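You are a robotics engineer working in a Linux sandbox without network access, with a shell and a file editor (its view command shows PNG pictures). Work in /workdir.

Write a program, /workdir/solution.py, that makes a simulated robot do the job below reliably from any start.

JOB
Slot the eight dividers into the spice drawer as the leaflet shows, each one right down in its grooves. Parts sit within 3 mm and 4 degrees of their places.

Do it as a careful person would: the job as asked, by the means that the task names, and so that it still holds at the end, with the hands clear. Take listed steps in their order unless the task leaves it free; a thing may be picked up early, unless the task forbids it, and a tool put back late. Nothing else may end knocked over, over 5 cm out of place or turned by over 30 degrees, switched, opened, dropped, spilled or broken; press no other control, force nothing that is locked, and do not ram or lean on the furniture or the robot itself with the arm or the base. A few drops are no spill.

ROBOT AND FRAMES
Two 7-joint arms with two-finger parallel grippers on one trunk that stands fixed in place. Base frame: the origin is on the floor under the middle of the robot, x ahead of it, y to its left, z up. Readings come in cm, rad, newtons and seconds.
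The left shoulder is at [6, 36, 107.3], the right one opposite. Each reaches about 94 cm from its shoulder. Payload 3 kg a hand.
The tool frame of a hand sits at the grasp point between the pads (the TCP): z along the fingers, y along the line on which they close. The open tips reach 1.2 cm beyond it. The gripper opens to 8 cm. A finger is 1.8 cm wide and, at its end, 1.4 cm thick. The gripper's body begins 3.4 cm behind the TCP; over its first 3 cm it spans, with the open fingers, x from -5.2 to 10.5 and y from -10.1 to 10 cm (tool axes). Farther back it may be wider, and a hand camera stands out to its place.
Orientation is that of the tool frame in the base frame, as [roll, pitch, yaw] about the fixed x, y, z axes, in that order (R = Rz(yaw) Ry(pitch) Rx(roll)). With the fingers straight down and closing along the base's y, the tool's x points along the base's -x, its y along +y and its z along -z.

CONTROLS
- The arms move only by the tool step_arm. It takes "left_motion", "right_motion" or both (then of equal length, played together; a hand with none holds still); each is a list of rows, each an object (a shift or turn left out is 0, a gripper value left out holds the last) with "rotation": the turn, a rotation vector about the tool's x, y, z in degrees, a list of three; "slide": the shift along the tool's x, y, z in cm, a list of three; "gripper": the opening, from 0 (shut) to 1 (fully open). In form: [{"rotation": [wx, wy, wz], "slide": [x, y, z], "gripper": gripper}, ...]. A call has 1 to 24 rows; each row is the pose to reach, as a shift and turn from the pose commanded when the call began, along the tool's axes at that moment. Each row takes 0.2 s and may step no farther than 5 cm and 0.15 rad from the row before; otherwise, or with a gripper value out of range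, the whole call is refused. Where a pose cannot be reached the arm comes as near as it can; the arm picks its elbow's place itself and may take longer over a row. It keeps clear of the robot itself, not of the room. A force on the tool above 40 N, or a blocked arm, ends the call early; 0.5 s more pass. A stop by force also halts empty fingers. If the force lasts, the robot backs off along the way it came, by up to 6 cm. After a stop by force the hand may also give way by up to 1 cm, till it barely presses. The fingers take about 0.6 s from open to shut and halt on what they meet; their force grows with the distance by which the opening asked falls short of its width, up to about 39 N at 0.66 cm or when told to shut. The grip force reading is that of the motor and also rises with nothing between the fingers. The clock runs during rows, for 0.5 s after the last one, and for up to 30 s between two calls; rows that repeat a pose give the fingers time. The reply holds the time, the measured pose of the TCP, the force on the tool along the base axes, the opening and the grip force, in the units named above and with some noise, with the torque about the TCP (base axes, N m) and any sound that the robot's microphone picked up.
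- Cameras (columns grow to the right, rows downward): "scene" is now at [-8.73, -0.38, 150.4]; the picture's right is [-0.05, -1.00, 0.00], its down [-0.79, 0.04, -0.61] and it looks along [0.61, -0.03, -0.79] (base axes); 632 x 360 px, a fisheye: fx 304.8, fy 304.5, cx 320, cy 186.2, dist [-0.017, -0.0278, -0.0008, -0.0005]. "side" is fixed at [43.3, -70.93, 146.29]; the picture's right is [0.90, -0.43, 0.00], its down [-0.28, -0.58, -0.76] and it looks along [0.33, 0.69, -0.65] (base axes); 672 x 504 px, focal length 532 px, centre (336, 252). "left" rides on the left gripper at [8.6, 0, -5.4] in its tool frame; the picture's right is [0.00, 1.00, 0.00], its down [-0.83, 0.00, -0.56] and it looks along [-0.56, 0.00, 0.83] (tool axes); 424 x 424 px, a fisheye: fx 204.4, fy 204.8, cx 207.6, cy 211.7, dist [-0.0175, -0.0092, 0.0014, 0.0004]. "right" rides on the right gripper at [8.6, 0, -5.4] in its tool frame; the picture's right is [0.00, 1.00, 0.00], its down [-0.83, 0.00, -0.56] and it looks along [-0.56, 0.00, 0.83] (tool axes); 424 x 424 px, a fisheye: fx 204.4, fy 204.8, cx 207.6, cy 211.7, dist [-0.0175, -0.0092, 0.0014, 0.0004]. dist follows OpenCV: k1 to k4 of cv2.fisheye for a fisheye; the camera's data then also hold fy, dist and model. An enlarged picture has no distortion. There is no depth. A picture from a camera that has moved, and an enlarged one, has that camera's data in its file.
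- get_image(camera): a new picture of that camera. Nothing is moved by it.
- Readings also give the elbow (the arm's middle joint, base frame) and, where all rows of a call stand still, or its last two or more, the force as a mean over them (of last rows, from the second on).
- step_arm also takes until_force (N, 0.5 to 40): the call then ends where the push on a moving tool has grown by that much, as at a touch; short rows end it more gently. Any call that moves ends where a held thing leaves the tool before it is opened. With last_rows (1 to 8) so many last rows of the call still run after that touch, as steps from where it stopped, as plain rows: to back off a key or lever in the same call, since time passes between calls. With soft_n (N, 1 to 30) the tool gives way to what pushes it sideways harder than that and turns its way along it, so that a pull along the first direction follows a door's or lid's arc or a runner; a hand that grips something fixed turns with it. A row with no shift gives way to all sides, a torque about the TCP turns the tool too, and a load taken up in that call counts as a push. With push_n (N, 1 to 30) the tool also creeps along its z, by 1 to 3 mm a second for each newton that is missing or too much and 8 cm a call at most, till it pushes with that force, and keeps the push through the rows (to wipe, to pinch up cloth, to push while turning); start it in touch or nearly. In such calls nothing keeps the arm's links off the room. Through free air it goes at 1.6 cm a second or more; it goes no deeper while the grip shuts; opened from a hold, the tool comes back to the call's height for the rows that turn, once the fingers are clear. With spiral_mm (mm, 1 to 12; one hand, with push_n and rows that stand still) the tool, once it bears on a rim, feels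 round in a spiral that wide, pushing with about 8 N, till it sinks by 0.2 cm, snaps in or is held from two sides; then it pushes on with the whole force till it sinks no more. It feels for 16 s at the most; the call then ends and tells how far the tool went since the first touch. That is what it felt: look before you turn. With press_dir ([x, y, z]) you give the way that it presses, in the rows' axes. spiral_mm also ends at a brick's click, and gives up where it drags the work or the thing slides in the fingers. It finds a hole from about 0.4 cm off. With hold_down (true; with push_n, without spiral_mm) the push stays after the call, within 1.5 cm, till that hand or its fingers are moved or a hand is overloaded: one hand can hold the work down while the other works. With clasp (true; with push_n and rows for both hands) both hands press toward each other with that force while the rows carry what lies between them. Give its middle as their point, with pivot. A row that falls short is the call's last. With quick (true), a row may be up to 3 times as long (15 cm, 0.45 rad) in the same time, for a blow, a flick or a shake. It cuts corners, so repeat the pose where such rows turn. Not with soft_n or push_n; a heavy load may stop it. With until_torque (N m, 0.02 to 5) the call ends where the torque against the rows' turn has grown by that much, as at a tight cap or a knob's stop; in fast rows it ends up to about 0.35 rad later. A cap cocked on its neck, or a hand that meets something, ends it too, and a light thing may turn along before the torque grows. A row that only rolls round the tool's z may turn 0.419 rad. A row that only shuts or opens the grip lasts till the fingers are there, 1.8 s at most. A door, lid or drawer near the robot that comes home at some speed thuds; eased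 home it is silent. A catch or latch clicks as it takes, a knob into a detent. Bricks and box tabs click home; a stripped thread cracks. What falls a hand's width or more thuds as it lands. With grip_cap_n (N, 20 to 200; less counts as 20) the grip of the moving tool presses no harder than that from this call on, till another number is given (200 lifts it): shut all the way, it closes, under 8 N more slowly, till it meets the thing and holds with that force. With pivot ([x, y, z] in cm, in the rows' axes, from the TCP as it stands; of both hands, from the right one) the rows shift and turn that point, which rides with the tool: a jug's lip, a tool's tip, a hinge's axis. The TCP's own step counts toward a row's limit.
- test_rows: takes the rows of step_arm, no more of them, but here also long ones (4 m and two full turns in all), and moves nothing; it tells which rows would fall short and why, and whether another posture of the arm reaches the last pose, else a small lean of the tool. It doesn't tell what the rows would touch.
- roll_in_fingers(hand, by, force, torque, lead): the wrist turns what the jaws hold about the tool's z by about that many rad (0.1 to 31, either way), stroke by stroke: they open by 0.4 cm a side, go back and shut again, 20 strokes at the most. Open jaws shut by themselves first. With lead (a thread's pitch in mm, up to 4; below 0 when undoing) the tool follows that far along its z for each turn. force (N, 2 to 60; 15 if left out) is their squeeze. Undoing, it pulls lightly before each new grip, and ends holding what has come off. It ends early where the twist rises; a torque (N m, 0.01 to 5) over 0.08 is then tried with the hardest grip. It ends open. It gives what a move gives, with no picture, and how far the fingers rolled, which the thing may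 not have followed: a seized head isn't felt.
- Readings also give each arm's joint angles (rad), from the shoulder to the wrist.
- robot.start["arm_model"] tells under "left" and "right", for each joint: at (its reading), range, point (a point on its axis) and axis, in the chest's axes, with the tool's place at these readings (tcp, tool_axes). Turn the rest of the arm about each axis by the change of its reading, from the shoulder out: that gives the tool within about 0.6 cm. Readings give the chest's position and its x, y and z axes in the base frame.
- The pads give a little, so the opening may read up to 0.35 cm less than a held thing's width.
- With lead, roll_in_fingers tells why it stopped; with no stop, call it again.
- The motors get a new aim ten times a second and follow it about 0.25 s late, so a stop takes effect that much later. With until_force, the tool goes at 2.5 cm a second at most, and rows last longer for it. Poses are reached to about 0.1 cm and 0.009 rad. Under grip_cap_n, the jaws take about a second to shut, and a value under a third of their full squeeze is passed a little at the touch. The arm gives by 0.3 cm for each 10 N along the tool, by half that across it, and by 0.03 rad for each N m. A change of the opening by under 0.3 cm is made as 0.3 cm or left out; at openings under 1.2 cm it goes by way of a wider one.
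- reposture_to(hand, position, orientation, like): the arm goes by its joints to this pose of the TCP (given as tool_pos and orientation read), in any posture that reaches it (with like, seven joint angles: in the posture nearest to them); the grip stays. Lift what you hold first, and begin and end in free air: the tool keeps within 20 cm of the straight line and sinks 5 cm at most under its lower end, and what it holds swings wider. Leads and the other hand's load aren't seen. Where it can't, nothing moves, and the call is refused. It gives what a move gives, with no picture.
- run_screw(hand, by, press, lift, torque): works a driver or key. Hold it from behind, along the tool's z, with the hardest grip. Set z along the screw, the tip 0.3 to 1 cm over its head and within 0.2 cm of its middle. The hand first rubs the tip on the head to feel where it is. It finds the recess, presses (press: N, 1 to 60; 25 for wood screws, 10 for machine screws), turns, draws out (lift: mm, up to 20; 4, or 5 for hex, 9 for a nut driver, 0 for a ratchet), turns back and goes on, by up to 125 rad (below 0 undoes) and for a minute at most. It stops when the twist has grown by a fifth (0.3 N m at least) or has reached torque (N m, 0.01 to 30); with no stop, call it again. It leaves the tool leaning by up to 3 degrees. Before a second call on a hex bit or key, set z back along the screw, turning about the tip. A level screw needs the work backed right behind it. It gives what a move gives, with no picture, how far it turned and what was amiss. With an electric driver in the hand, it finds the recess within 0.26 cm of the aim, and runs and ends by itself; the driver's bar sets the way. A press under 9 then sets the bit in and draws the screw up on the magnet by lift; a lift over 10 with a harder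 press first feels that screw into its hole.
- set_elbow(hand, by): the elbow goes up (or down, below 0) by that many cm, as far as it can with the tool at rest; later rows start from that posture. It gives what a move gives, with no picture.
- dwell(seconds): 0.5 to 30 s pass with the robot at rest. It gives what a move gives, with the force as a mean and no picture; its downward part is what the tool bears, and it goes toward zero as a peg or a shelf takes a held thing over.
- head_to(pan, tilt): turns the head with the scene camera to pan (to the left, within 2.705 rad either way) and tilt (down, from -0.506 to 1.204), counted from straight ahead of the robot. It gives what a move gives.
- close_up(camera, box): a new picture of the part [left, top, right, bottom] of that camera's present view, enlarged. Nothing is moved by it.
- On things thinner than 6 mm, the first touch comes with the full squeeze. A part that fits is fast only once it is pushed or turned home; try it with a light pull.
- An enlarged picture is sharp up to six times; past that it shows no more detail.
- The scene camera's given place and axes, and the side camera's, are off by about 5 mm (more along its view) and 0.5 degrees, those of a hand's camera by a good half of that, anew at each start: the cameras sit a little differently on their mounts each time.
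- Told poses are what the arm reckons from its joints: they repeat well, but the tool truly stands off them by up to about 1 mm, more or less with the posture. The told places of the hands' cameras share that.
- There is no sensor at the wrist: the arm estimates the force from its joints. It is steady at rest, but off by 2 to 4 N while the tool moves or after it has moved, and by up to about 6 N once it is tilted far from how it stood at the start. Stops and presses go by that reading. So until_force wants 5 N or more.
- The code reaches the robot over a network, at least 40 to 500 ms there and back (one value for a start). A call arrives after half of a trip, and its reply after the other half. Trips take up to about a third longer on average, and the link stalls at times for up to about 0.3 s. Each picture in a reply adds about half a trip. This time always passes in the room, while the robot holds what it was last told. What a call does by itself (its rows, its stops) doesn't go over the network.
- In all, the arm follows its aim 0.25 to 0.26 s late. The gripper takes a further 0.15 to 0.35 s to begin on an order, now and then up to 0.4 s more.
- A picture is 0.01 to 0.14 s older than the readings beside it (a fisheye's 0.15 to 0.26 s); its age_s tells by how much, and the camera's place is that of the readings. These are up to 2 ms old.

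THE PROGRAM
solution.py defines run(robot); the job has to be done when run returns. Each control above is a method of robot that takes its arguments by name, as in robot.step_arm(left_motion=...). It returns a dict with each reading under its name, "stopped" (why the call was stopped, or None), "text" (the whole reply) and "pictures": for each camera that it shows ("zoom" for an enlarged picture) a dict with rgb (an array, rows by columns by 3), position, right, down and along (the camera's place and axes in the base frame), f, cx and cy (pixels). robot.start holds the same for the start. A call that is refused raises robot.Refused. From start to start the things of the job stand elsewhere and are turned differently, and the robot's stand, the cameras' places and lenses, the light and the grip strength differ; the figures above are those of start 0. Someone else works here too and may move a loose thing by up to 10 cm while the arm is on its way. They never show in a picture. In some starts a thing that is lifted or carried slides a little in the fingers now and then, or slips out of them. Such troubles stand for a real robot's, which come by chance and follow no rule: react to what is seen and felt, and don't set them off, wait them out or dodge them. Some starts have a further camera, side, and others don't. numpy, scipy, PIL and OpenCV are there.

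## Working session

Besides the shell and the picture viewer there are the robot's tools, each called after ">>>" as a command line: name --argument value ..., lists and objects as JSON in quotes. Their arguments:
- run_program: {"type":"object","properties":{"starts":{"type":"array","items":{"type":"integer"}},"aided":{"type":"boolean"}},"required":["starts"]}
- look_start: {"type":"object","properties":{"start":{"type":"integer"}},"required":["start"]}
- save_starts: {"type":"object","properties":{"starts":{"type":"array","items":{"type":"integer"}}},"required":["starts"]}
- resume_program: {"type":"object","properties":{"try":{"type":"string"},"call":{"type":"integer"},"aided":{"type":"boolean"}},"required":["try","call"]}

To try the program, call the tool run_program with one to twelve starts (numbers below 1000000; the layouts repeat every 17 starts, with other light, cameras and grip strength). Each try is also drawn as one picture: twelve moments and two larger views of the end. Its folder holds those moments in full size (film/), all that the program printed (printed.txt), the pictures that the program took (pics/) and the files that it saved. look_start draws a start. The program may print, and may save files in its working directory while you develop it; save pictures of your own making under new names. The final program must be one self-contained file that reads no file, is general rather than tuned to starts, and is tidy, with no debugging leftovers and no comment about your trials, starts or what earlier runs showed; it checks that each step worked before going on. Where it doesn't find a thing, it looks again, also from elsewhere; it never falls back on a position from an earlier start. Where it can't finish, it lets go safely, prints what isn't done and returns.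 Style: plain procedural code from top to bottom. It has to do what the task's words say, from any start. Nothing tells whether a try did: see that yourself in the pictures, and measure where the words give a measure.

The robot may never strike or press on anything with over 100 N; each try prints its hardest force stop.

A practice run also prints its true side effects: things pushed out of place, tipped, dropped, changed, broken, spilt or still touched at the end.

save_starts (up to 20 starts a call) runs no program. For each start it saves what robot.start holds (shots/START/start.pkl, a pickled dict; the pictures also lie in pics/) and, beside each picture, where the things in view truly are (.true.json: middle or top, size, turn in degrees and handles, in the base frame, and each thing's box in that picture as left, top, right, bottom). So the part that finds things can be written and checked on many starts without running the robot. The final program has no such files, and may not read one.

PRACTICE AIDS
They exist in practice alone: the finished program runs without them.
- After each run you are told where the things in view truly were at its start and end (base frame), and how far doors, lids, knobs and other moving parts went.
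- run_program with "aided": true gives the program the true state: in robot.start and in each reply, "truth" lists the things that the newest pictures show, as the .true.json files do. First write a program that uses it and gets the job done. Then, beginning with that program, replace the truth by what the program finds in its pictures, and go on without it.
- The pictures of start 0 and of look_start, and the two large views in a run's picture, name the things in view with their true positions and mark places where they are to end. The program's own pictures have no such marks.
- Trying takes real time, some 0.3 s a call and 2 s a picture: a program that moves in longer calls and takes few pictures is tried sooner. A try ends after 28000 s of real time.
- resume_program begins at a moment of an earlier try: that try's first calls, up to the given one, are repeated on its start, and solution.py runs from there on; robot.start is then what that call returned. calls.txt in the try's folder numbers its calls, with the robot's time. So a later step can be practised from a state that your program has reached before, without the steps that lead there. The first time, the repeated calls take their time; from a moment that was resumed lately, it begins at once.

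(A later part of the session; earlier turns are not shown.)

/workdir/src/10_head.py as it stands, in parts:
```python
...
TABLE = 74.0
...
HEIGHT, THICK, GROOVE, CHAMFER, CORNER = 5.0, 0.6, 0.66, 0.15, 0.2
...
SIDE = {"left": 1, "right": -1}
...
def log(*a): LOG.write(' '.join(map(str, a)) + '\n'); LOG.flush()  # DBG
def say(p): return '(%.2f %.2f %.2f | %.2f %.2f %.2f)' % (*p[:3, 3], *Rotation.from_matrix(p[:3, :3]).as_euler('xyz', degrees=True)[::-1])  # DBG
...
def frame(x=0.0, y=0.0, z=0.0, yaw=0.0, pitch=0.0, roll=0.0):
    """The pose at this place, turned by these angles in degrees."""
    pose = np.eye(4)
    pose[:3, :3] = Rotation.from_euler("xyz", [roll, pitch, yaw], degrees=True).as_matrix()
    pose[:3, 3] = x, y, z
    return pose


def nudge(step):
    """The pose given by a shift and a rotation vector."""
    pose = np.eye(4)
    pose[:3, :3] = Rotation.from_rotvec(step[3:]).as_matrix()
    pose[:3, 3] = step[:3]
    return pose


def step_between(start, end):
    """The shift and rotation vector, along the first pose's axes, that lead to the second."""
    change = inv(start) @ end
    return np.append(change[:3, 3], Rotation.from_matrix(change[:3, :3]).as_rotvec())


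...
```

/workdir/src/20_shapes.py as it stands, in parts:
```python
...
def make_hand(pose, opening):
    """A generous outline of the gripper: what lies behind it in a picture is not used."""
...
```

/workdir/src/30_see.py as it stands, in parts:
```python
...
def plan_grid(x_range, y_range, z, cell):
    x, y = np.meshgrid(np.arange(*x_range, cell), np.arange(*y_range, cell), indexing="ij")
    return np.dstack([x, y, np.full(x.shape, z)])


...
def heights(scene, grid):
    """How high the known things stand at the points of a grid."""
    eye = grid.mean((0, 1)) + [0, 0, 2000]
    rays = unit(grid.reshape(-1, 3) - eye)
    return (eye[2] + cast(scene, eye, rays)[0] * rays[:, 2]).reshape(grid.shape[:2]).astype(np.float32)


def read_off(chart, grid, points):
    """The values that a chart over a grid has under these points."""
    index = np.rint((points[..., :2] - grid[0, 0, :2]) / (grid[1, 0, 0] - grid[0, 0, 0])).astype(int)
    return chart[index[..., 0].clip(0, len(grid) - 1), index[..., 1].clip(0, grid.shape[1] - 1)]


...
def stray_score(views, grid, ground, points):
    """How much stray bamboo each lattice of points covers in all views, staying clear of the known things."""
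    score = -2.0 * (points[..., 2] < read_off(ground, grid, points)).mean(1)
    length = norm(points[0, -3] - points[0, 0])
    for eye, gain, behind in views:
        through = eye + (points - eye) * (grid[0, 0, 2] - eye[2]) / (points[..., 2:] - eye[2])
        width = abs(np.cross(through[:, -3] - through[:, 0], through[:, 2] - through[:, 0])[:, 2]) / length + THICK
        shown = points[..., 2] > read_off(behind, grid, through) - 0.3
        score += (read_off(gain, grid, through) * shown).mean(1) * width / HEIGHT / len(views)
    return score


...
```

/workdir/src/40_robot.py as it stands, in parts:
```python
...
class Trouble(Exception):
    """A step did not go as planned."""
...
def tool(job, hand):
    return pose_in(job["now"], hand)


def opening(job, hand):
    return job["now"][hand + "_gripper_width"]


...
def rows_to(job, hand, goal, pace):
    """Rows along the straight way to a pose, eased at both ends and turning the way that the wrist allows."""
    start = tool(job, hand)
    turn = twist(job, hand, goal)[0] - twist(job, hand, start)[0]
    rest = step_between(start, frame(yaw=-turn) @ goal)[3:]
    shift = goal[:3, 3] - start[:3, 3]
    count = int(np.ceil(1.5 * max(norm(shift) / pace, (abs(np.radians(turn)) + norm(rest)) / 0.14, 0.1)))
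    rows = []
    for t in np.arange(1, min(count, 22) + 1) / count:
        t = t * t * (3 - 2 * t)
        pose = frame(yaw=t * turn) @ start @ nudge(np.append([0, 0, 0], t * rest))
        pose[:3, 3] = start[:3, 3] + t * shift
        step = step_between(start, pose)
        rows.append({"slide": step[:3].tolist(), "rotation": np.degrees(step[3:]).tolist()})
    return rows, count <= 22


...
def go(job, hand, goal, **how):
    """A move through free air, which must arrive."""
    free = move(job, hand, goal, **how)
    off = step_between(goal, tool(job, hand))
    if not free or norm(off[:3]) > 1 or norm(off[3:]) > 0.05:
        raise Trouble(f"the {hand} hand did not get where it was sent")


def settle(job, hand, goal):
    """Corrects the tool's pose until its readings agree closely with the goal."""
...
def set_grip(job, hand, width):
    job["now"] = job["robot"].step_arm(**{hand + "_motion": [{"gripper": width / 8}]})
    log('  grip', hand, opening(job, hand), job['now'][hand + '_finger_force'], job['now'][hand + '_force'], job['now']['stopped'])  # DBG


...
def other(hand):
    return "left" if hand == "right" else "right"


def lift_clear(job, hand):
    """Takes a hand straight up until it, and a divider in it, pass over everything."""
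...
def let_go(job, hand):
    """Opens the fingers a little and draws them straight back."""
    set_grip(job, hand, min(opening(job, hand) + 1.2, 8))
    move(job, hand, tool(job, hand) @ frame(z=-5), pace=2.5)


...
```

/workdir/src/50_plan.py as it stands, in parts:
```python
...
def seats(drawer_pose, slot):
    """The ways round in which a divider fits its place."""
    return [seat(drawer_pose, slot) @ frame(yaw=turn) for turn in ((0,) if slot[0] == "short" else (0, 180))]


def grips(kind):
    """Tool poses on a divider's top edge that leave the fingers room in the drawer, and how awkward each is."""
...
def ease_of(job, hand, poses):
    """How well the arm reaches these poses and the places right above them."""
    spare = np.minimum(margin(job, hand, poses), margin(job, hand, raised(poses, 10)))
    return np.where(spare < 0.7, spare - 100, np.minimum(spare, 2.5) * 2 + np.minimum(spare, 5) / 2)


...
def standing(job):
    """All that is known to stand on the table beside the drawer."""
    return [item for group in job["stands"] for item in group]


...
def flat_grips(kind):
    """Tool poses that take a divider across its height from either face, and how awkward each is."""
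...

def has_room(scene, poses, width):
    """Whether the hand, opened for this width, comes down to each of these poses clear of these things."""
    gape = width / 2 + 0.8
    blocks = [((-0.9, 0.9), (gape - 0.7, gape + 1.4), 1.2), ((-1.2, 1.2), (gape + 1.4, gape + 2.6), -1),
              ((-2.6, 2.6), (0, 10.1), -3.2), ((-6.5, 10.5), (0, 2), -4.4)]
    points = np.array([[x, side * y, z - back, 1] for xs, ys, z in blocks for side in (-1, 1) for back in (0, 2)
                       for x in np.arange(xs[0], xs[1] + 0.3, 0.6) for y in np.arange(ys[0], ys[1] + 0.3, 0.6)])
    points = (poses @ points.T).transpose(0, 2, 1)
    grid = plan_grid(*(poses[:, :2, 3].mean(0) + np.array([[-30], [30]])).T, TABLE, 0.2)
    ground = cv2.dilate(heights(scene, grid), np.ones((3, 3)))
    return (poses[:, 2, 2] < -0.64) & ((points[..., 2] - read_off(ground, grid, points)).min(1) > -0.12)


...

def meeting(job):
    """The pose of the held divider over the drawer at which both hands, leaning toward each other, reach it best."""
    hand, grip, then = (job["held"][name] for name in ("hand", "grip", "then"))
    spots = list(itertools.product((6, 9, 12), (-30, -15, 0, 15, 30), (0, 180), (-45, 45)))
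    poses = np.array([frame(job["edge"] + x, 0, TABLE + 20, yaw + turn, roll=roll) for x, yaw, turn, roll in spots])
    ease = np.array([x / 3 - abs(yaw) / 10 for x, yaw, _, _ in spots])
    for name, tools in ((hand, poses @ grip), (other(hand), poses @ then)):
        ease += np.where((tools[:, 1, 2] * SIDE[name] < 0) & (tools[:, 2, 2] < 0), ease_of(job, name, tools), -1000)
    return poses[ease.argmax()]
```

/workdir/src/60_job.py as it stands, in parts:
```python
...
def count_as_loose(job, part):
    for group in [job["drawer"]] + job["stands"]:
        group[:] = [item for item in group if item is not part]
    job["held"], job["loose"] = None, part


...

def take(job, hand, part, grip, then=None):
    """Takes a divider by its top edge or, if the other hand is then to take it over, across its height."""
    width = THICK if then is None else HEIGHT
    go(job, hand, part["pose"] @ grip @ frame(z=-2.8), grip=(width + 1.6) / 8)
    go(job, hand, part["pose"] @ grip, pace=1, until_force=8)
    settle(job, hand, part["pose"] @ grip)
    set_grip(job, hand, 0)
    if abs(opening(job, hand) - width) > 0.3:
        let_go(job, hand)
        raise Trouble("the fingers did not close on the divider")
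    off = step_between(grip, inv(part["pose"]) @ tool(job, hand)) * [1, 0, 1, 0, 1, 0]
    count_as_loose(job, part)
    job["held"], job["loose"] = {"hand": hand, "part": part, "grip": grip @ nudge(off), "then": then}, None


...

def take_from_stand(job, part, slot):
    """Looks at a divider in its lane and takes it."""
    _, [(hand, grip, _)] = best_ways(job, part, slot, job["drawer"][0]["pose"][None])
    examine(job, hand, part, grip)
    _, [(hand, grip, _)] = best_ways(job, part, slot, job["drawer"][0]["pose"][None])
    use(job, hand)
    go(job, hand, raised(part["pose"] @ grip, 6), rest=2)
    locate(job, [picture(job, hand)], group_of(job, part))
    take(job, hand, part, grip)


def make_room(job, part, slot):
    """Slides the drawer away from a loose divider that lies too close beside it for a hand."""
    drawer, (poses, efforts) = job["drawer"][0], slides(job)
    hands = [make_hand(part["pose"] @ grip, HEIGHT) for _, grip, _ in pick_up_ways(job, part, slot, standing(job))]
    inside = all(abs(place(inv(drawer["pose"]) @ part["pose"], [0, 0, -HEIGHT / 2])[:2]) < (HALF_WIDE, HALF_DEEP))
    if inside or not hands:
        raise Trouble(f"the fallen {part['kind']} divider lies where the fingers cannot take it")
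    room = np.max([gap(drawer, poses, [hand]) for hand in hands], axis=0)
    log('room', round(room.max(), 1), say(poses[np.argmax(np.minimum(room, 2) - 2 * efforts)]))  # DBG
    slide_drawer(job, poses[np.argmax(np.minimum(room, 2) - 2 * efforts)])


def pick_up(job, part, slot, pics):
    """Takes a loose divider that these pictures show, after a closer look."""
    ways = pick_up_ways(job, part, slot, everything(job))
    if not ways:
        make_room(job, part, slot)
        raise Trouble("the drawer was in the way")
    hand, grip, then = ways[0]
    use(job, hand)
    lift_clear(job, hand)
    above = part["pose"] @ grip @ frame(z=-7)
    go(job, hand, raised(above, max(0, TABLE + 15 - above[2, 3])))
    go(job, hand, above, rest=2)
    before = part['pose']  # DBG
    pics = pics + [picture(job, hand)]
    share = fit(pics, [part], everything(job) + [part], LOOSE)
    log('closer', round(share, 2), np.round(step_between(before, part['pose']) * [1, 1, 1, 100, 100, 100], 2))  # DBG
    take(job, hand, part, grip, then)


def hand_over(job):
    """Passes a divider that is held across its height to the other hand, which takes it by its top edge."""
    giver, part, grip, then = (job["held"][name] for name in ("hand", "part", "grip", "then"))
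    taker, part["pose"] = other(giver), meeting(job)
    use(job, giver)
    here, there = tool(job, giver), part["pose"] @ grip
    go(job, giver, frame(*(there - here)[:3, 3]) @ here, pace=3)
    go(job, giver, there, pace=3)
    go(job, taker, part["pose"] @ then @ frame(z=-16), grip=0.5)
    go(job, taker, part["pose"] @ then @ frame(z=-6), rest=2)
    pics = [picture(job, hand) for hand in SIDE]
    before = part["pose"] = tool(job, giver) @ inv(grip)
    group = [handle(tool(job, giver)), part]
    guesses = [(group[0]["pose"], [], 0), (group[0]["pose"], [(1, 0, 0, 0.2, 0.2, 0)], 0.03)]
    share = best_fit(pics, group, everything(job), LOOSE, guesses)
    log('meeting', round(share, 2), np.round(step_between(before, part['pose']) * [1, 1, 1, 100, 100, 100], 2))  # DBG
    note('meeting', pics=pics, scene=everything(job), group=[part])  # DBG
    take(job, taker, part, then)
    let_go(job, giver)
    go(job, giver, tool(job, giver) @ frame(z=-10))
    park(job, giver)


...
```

```bash
cd /workdir; cat > dev/drops.py <<'E'
import sys,glob,re
for f in sorted(sum([glob.glob(f'/workdir/runs/{a}*/log.txt') for a in sys.argv[1:]],[])):
    print('==',f.split('/')[-2]); line=''; seen=set()
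    for l in open(f):
        l=l.strip().replace('np.float64','').replace('np.int64','')
        if l.startswith('====='):
            if '|' in line: print('  ',line)
            line=l.split("'")[1]; seen=set(); continue
        if l.startswith('DROPPED'): t='D'+' '.join(l.split()[2:4])
        elif l.startswith('loose'):
            m=re.match(r'loose \w+ ([\d.]+) \((\S+) (\S+) (\S+) .*\[\(\[([^\]]*)\], (\S+), (\d+)',l)
            t='L%s'%m[1] if m else l[:30]
            if m and m[5] not in seen: seen.add(m[5]); t+=' [%s y%s t%s]'%(m[5],m[6],m[7])
        elif l.startswith('pick_up_way'): t='W'+','.join(l.split()[1:3])
        elif l.startswith('room'): t='R'+l.split()[1]
        elif l.startswith('closer'): t='c'+l.split()[1]
        elif l.startswith('meeting'): t='m'+l.split()[1]
        elif l.startswith('TROUBLE'):
            if 'injected' in l: continue
            t='!'+' '.join(l.split()[-3:])
        elif l.startswith('seated'): t='S'+l.split()[1]
        elif l.startswith(('Stopped','All','Traceback')): t='| '+l[:30]
        else: continue
        if t[0] in 'D!': t='| '+t
        line+=' '+t
    print('  ',line[:700])
E
python3 dev/drops.py 017 | cut -c1-420
```

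```text
== 017_start0
   long | D(65.42 18.73 L0.25 [66.0, 20.7, 79.7 y-54.0 t101] | !was not found L0.84 S24.58 W0,62 c0.86 m0.72 S0.08
   long | D(70.77 20.76 L0.83 [73.0, 29.1, 74.8 y-9.0 t103] S44.88 W0,0 W0,0 | !cannot take it L0.84 S44.88 W0,0 W0,0 | !cannot take it L0.81 S44.85 W0,0 W0,0 | !cannot take it L0.89 S44.86 W0,0 W0,0 | !cannot take it L0.84 S44.89 W0,0 W0,0 | !cannot take it L0.81 S44.86 W0,0 W0,0 | !cannot take it L0.81 S44.87 W0,0 W0,0 | !cannot take it L0.8 S44.88 W0,0 W0,0 | !cannot take it | Stopped: the fallen long divid
== 017_start10
   long | D(63.98 10.06 L0.87 [64.6, 10.0, 80.3 y80.0 t10] S8.24 W40,0 c0.88 S0.05
   long | D(69.70 30.85 L0.18 [81.6, 32.5, 77.4 y21.0 t8] | !was not found L0.85 [67.2, 32.1, 76.2 y17.0 t91] S45.69 W0,6 c0.86 m0.66 S0.11
   cross | D(65.47 -30.46 L0.75 [71.1, -34.4, 77.2 y0.0 t4] S52.34 W20,0 c0.78 S0.08
   cross | D(63.53 -7.21 L0.97 [69.9, -16.1, 74.3 y1.0 t90] S31.17 W0,0 W0,12 R-0.9 | !in the way L0.96 S32.43 W0,2 c0.9 m0.39 S0.15
   cross | D(70.06 -1.74 L0.16 [77.4, -6.6, 80.4 y-2.0 t90] | !was not found L0.06 [110.1, 8.7, 87.3 y-85.0 t0] | !was not found L0.19 | !was not found L0.22 | !was not found L0.14 | !was not found L0.18 | !was not found L0.19 | !was not found L0.1 | !was not found | Stopped: the fallen cross divi
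== 017_start2
   cross | D(58.86 2.91 L0.9 [65.3, 2.1, 80.6 y3.0 t90] S11.73 W0,50 c0.9 m0.75 S0.11
   cross | D(57.18 18.65 L0.92 [63.2, 15.4, 81.6 y4.0 t18] S7.83 W40,0 c0.92 S0.14
   short | D(69.16 40.15 L0.83 [59.8, 37.0, 74.8 y-130.0 t95] S28.12 W0,2 W0,6 | !cannot take it L0.85 S28.09 W0,2 W0,6 | !cannot take it L0.8 S28.12 W0,1 W0,6 | !cannot take it L0.83 S28.1 W0,2 W0,6 | !cannot take it L0.82 S28.11 W0,0 W0,6 | !cannot take it L0.8 S28.11 W0,1 W0,6 | !cannot take it L0.82 S28.13 W0,2 W0,6 | !cannot take it L0.82 S28.14 W0,2 W0,4 | !cannot take it | Stopped: the fallen short divi
== 017_start3
   cross | D(61.17 11.03 L0.83 [68.6, 6.7, 81.4 y5.0 t18] S12.64 W39,0 c0.84 S0.11
   cross | D(63.34 4.37 L0.79 [68.6, 1.7, 80.2 y-2.0 t90] S14.46 W0,68 c0.77 m0.44 S0.09
   cross | D(62.31 6.22 L0.93 [68.3, 4.4, 82.5 y0.0 t0] S5.59 W40,0 c0.94 | !of the fingers L0.9 [67.4, 4.5, 82.4 y0.0 t1] S5.53 W40,0 c0.9 S0.16
   cross | D(62.92 -5.72 L0.22 [70.1, -8.0, 80.2 y-5.0 t92] | !was not found L0.26 | !was not found L0.89 S9.09 W0,32 c0.67 | !it was sent | !it was sent | !it was sent | !it was sent | !it was sent | !it was sent | Stopped: the left hand did not
== 017_start4
   short | D(74.19 12.93 L0.32 [73.6, 17.5, 79.3 y44.0 t90] | !was not found L0.41 | !was not found L0.3 | !was not found L0.4 | !was not found L0.29 | !was not found L0.54 | !was not found L0.33 | !was not found L0.33 | !was not found | Stopped: the fallen short divi
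== 017_start5
   cross | D(62.71 6.46 L0.96 [68.5, 6.7, 77.3 y3.0 t0] S0.14
   cross | D(63.22 -4.75 L0.83 [72.6, -4.0, 80.2 y-2.0 t90] S7.28 W0,46 c0.8 | !it was sent | !it was sent | !it was sent | !it was sent | !it was sent | !it was sent | !it was sent | !it was sent | Stopped: the left hand did not
== 017_start6
   long | D(69.27 21.22 L0.2 [66.4, 26.2, 75.6 y-10.0 t93] | !was not found L0.11 [80.3, 27.4, 77.4 y-2.0 t8] | !was not found L0.09 | !was not found L0.15 | !was not found L0.15 | !was not found L0.14 | !was not found L0.11 | !was not found L0.16 | !was not found | Stopped: the fallen long divid
== 017_start7
   long | D(64.85 10.86 L0.14 [63.7, 10.9, 78.1 y-67.0 t92] | !was not found L0.83 S8.15 W0,31 c0.86 m0.69 S0.07
   long | D(71.78 16.65 L0.16 [70.6, 17.8, 80.3 y-53.0 t90] | !was not found L0.13 | !was not found L0.81 S16.25 W0,54 c0.85 m0.71 S0.12
   cross | D(63.33 -24.28 L0.84 [70.8, -28.6, 78.3 y5.0 t9] S48.67 W27,0 c0.87 S0.08
   cross | D(62.48 12.13 L0.14 [67.5, 15.1, 80.3 y12.0 t90] | !was not found L0.8 S5.82 W0,36 c0.8 m0.63 | !it was sent | !it was sent | !it was sent | !it was sent | !it was sent | !it was sent | !it was sent | Stopped: the right hand did no
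== 017_start8
   long | D(67.17 36.16 L0.38 [76.5, 40.7, 77.4 y3.0 t8] | !was not found L0.35 [65.2, 6.4, 77.4 y-89.0 t0] | !was not found L0.21 | !was not found L0.38 | !was not found L0.19 | !was not found L0.0 [76.7, 36.4, 77.4 y3.0 t0] | !was not found L0.25 [76.3, 45.7, 77.4 y3.0 t8] | !was not found L0.33 | !was not found | Stopped: the fallen long divid
== 017_start9
   short | D(72.72 33.25 L0.67 [73.0, 38.8, 77.0 y0.0 t37] S40.16 W0,0 W0,0 | !cannot take it L0.72 S40.18 W0,0 W0,0 | !cannot take it L0.68 S40.19 W0,0 W0,0 | !cannot take it L0.6 S40.21 W0,0 W0,0 | !cannot take it L0.0 [67.6, 11.6, 77.3 y0.0 t0] | !was not found L0.33 | !was not found L0.71 S40.12 W0,0 W0,0 | !cannot take it L0.32 [67.5, 17.2, 77.3 y1.0 t0] | !was not found | Stopped: the fallen short divi
```

```bash
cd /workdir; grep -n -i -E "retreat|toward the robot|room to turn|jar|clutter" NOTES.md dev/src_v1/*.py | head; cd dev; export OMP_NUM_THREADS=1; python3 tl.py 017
```

```text
BAD 017_start0 n022 long 0.25 err 13.18 tilt 75/101 z 88.5 t 2
ok  017_start0 n043 long 0.83 err 0.06 tilt 103/103 z 74.8 t 2
ok  017_start10 n022 long 0.87 err 0.16 tilt 10/10 z 80.2 t 2
BAD 017_start10 n038 long 0.18 err 17.27 tilt 46/91 z 89.2 t 2
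ok  017_start10 n059 cross 0.75 err 0.12 tilt 7/4 z 77.2 t 2
ok  017_start10 n075 cross 0.97 err 0.19 tilt 88/90 z 74.2 t 2
BAD 017_start10 n098 cross 0.16 err 11.29 tilt 124/90 z 90.3 t 2
ok  017_start2 n070 cross 0.90 err 0.14 tilt 90/90 z 80.6 t 2
ok  017_start2 n088 cross 0.92 err 0.16 tilt 18/18 z 81.7 t 2
ok  017_start2 n105 short 0.83 err 0.17 tilt 95/95 z 74.9 t 2
ok  017_start3 n046 cross 0.83 err 0.06 tilt 18/18 z 81.4 t 2
ok  017_start3 n062 cross 0.79 err 0.12 tilt 92/90 z 80.2 t 2
ok  017_start3 n080 cross 0.93 err 0.07 tilt 0/0 z 82.6 t 2
ok  017_start3 n084 cross 0.90 err 0.04 tilt 1/1 z 82.4 t 2
BAD 017_start3 n100 cross 0.22 err 9.33 tilt 101/92 z 89.4 t 2
BAD 017_start4 n095 short 0.33 err 2.72 tilt 95/90 z 81.9 t 2
ok  017_start5 n070 cross 0.96 err 0.14 tilt 1/0 z 77.3 t 2
ok  017_start5 n075 cross 0.83 err 0.10 tilt 90/90 z 80.1 t 2
BAD 017_start6 n024 long 0.20 err 11.63 tilt 108/93 z 87.1 t 2
BAD 017_start7 n022 long 0.14 err 11.30 tilt 92/92 z 86.0 t 2
BAD 017_start7 n043 long 0.16 err 10.99 tilt 54/90 z 89.0 t 2
ok  017_start7 n067 cross 0.84 err 0.36 tilt 9/9 z 78.3 t 2
BAD 017_start7 n083 cross 0.14 err 7.53 tilt 66/90 z 87.4 t 2
BAD 017_start8 n022 long 0.38 err 80.74 tilt 117/90 z 78.3 t 2
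ok  017_start9 n095 short 0.67 err 0.22 tilt 36/37 z 77.2 t 2
10 bad of 25
```

```bash
cd /workdir; for s in 3 5 7; do echo == $s; grep -B7 -A3 -m1 'it was sent' runs/017_start$s/log.txt | cut -c1-250; done
```

```text
== 3
  move left (64.34 -7.60 87.90 | 175.19 0.80 0.61) err [ 0.07  0.02  0.08  0.4  -0.2  -0.  ] [-0.6, 1.0, 0.3] [-0.16, -0.2, 0.11] 4.9 30.8 None 
  move left (74.50 2.51 92.98 | 175.19 0.69 0.38) err [ 0.01 -0.13  0.17 -0.7  -0.    0.1 ] [-1.1, -0.4, 0.4] [0.11, -0.46, -0.03] 4.9 30.7 None 
  move left (74.50 2.51 92.98 | -0.10 0.10 -45.00) err [ 1.4000e-01  1.9000e-01  5.0000e-02 -2.9530e+01  1.1326e+02  2.0822e+02] [-0.9, -0.6, 0.0] [-0.02, -0.23, 0.07] 4.9 30.6 None 
  move left (74.50 2.51 92.98 | -0.10 0.10 -45.00) err [ 3.3000e-01  1.9000e-01 -4.0000e-02 -3.1110e+01  1.1105e+02  2.0215e+02] [-1.4, -0.1, 0.4] [0.01, -0.48, 0.1] 4.9 31.2 None 
  move left (74.50 2.51 92.98 | -0.10 0.10 -45.00) err [ 6.9000e-01  4.5000e-01 -1.3000e-01 -3.1890e+01  1.0841e+02  1.9446e+02] [0.4, 0.9, -1.2] [-0.16, -0.27, 0.12] 4.9 31.2 None 
  move left (74.50 2.51 92.98 | -0.10 0.10 -45.00) err [  0.79   0.34  -0.27 -33.51 106.65 189.66] [-1.7, -0.6, -0.4] [-0.02, -0.48, 0.09] 4.9 31.3 None 
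  move left (74.50 2.51 92.98 | -0.10 0.10 -45.00) err [  1.03   0.55  -0.3  -33.25 105.37 185.3 ] [-1.1, -0.9, 0.9] [-0.09, -0.4, 0.15] 4.9 30.7 None 
TROUBLE the left hand did not get where it was sent
Trying again: the left hand did not get where it was sent.
  move left (71.30 3.12 92.80 | -121.21 0.52 -14.01) err [-0.01 -0.07  0.02  0.    0.1  -0.44] [-0.7, 0.4, 0.0] [-0.02, -0.45, 0.05] 4.9 30.8 None 
  move left (74.50 2.51 92.98 | -120.99 0.63 -14.01) err [-0.43 -1.16  0.35  0.    0.24 -0.27] [-1.2, -0.2, -0.3] [-0.02, -0.32, 0.26] 4.9 31.2 None 
== 5
  move left (66.21 -3.87 87.89 | 177.88 0.40 0.32) err [ 0.03 -0.03 -0.04 -0.    0.2   0.  ] [-0.2, 1.5, -2.5] [0.01, 0.09, 0.02] 4.9 37.0 None 
  move left (74.15 2.07 92.53 | 177.88 0.52 0.32) err [-0.01  0.06 -0.01 -0.   -0.2  -0.  ] [0.1, 1.2, -1.1] [-0.2, 0.05, -0.03] 4.9 36.7 None 
  move left (74.15 2.07 92.53 | 0.18 -0.18 -45.00) err [ 3.1000e-01  3.0000e-02  1.0000e-02 -3.0140e+01  1.1148e+02  2.0214e+02] [-0.4, 0.9, 0.3] [-0.07, 0.07, -0.14] 4.9 37.2 None 
  move left (74.15 2.07 92.53 | 0.18 -0.18 -45.00) err [ 4.5000e-01  1.2000e-01 -1.2000e-01 -3.0840e+01  1.0992e+02  1.9770e+02] [-0.2, 1.5, -1.3] [-0.13, 0.04, -0.19] 4.9 36.9 None 
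  move left (74.15 2.07 92.53 | 0.18 -0.18 -45.00) err [ 6.7000e-01  2.0000e-01 -9.0000e-02 -3.1520e+01  1.0853e+02  1.9352e+02] [1.1, 0.4, -1.0] [0.03, 0.1, 0.0] 4.9 37.0 None 
  move left (74.15 2.07 92.53 | 0.18 -0.18 -45.00) err [ 8.9000e-01  2.4000e-01 -1.3000e-01 -3.1960e+01  1.0743e+02  1.8950e+02] [1.5, 0.6, -1.5] [0.03, 0.18, 0.01] 4.9 37.2 None 
  move left (74.15 2.07 92.53 | 0.18 -0.18 -45.00) err [ 1.1200e+00  2.6000e-01 -1.6000e-01 -3.2700e+01  1.0613e+02  1.8515e+02] [1.0, 0.2, -2.4] [0.09, 0.17, -0.03] 4.9 36.7 None 
TROUBLE the left hand did not get where it was sent
Trying again: the left hand did not get where it was sent.
  move left (71.22 2.36 92.45 | -121.10 0.63 -14.19) err [-0.01 -0.06  0.02 -0.   -0.19  0.05] [2.5, 0.2, -1.2] [0.18, 0.37, 0.05] 4.9 36.9 None 
  move left (74.15 2.07 92.53 | -121.10 0.52 -14.19) err [-0.45 -1.04  0.31  0.    0.19 -0.05] [1.5, 0.2, -1.5] [0.03, 0.2, -0.08] 4.9 36.9 None 
== 7
  grip right 0.61 36.0 [-2.5, 0.9, -1.4] None
  grip left 6.08 0.1 [0.4, 0.9, -0.5] None
  move left (62.95 6.02 96.47 | 0.09 -0.52 -44.78) err [ 0.05 -0.02 -0.09 -0.    0.    0.  ] [-0.3, 0.8, -0.1] [-0.19, -0.01, -0.11] 6.08 0.0 None 
  move left (62.82 13.11 103.65 | 0.09 -0.52 -44.78) err [-0.11  0.04  0.04 -0.    0.    0.  ] [0.8, 0.1, -0.2] [-0.06, -0.23, -0.19] 6.08 0.0 None 
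  move left (52.00 46.00 108.00 | 0.00 0.00 0.00) err [-0.02  0.06  0.07  0.36  0.2  -0.16] [0.1, 0.2, 0.1] [-0.17, -0.08, -0.03] 6.08 0.1 None 
  move right (62.21 12.10 88.00 | 12.55 0.19 -0.05) err [  -4.2    -7.17   -2.08   27.53  -27.36 -129.03] [-1.2, 0.6, -1.2] [-0.08, 0.0, -0.19] 0.61 35.7 None 
  move right (62.21 12.10 88.00 | 12.55 0.19 -0.05) err [  -4.17   -7.21   -2.07   27.73  -27.23 -127.83] [-2.1, 1.1, -1.4] [-0.14, -0.3, -0.12] 0.61 36.0 None 
TROUBLE the right hand did not get where it was sent
Trying again: the right hand did not get where it was sent.
  move right (62.21 12.10 88.00 | 12.55 0.19 -0.05) err [  -4.15   -7.29   -2.05   27.63  -26.8  -126.99] [-1.5, 1.0, -1.3] [-0.01, -0.18, -0.2] 0.61 35.4 None 
TROUBLE the right hand did not get where it was sent
```

```bash
cd /workdir; python3 - <<'E'
p='src/30_see.py'; s=open(p).read()
s=s.replace('''    score = -2.0 * (points[..., 2] < read_off(ground, grid, points)).mean(1)
''','''    score = -2.0 * (points[..., 2] < read_off(ground, grid, points)).mean(1)
    score -= np.interp(points[..., 2].mean(1) - TABLE, (0, 8.5, 20), (0, 0.2, 6))
''')
open(p,'w').write(s)

p='src/40_robot.py'; s=open(p).read()
s=s.replace('''    rest = step_between(start, frame(yaw=-turn) @ goal)[3:]
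''','''    rest = step_between(np.eye(4), goal @ frame(yaw=turn) @ inv(start))[3:]
''').replace('''        pose = frame(yaw=t * turn) @ start @ nudge(np.append([0, 0, 0], t * rest))
''','''        pose = nudge(np.append([0, 0, 0], t * rest)) @ start @ frame(yaw=-t * turn)
''')
open(p,'w').write(s)

p='src/50_plan.py'; s=open(p).read()
old=s[s.index("def has_room("):s.index("def meeting(")]
new='''def has_room(ground, grid, poses, width):
    """Whether the hand, opened for this width, comes down to each of these poses clear of the ground's heights."""
    gape = width / 2 + 0.8
    blocks = [((-0.9, 0.9), (gape - 0.7, gape + 1.4), 1.2), ((-1.2, 1.2), (gape + 1.4, gape + 2.6), -1),
              ((-2.6, 2.6), (0, 10.1), -3.2), ((-6.5, 10.5), (0, 2), -4.4)]
    points = np.array([[x, side * y, z - back, 1] for xs, ys, z in blocks for side in (-1, 1) for back in (0, 2)
                       for x in np.arange(xs[0], xs[1] + 0.3, 0.6) for y in np.arange(ys[0], ys[1] + 0.3, 0.6)])
    points = (poses @ points.T).transpose(0, 2, 1)
    return (poses[:, 2, 2] < -0.64) & ((points[..., 2] - read_off(ground, grid, points)).min(1) > -0.12)


def pick_up_ways(job, part, slot, scene):
    """The ways to take a loose divider, best first: the hand, its grip, how far it stands askew to that grip, and
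    the grip by which the other hand then takes over a divider that lay flat."""
    (upright, upright_costs), (flat, flat_costs) = grips(part["kind"]), flat_grips(part["kind"])
    goals, options = np.array(seats(job["drawer"][0]["pose"], slot)), []
    placing = {hand: ease_of(job, hand, goals[:, None] @ upright).max(0).clip(-10) - upright_costs for hand in SIDE}
    palms = [poses[:, 0] @ np.array([[0, 0, -3.4, 1], [0, 0, -10, 1]]).T for poses in (flat, upright)]
    between = abs(palms[0][:, None, :, None] - palms[1][None, :, None, :]).min((2, 3))
    grid = plan_grid(*(part["pose"][:2, 3] + np.array([[-30], [30]])).T, TABLE, 0.2)
    ground = cv2.dilate(heights(scene, grid), np.ones((3, 3)))
    for hand, roll in itertools.product(SIDE, (0, -1, 1, -2, 2)):
        askew = frame(roll=14 * roll)
        ease = ease_of(job, hand, part["pose"] @ upright @ askew) + placing[hand] - 2 * abs(roll)
        room = has_room(ground, grid, part["pose"] @ upright @ askew, THICK)
        options += [(ease[i], hand, upright[i], askew, None) for i in np.flatnonzero(room)]
        askew = frame(z=0.3 * abs(roll), roll=8 * roll)
        ease = placing[other(hand)] + np.where(between > 6, np.minimum(between, 10) - 10, -100)
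        ease = ease + (ease_of(job, hand, part["pose"] @ flat @ askew) - flat_costs - 2 * abs(roll))[:, None]
        room = has_room(ground, grid, part["pose"] @ flat @ askew, HEIGHT)
        options += [(ease[i].max(), hand, flat[i], askew, upright[ease[i].argmax()]) for i in np.flatnonzero(room)]
    options.sort(key=lambda option: -option[0])
    log('pick_up_way', len(options), sum(o[0] > -50 for o in options), [(round(o[0], 1), o[1], say(o[2]), say(o[3]), None if o[4] is None else say(o[4])) for o in options[:1]])  # DBG
    return [option[1:] for option in options if option[0] > -50]


'''
s=s.replace(old,new)
open(p,'w').write(s)

p='src/60_job.py'; s=open(p).read()
old=s[s.index("def take(job"):s.index("def take_from_stand(")]
new='''def take(job, hand, part, grip, askew=np.eye(4), then=None):
    """Takes a divider by its top edge or, if the other hand is then to take it over, across its height."""
    width, goal = THICK if then is None else HEIGHT, part["pose"] @ grip @ askew
    go(job, hand, goal @ frame(z=-2.8), grip=(width + 1.6) / 8)
    go(job, hand, goal, pace=1, until_force=8)
    settle(job, hand, goal)
    set_grip(job, hand, 0)
    if abs(opening(job, hand) - width) > 0.3:
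        let_go(job, hand)
        raise Trouble("the fingers did not close on the divider")
    off = step_between(grip, inv(part["pose"]) @ tool(job, hand)) * [1, 0, 1, then is not None, 1, 0]
    count_as_loose(job, part)
    job["held"], job["loose"] = {"hand": hand, "part": part, "grip": grip @ nudge(off), "then": then}, None


def lift(job):
    """Lifts the held divider clear."""
    lift_clear(job, job["held"]["hand"])
    if opening(job, job["held"]["hand"]) < THICK / 2:
        raise Trouble("the divider slipped out of the fingers")


'''
s=s.replace(old,new)
s=s.replace('''    hands = [make_hand(part["pose"] @ grip, HEIGHT) for _, grip, _ in pick_up_ways(job, part, slot, standing(job))]
''','''    hands = [make_hand(part["pose"] @ way[1], HEIGHT) for way in pick_up_ways(job, part, slot, standing(job))[:60]]
''')
s=s.replace('''    hand, grip, then = ways[0]
''','''    hand, grip, askew, then = ways[0]
''').replace('''    above = part["pose"] @ grip @ frame(z=-7)''','''    above = part["pose"] @ grip @ askew @ frame(z=-7)''').replace("    take(job, hand, part, grip, then)","    take(job, hand, part, grip, askew, then)")
s=s.replace("[(1, 0, 0, 0.2, 0.2, 0)], 0.03)]","[(1, 0, 0, 0.3, 0.2, 0)], 0.03)]")
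open(p,'w').write(s)
E
./build.sh dev dev/tail_drop.py; cd dev; export OMP_NUM_THREADS=1; python3 tl.py 016 017 | grep -v '^ok'
```

```text
1404 solution.py
BAD 017_start4 n095 short 0.43 err 0.52 tilt 100/90 z 79.6 t 2
BAD 017_start8 n022 long 0.18 err 79.22 tilt 133/90 z 75.8 t 2
2 bad of 34
```

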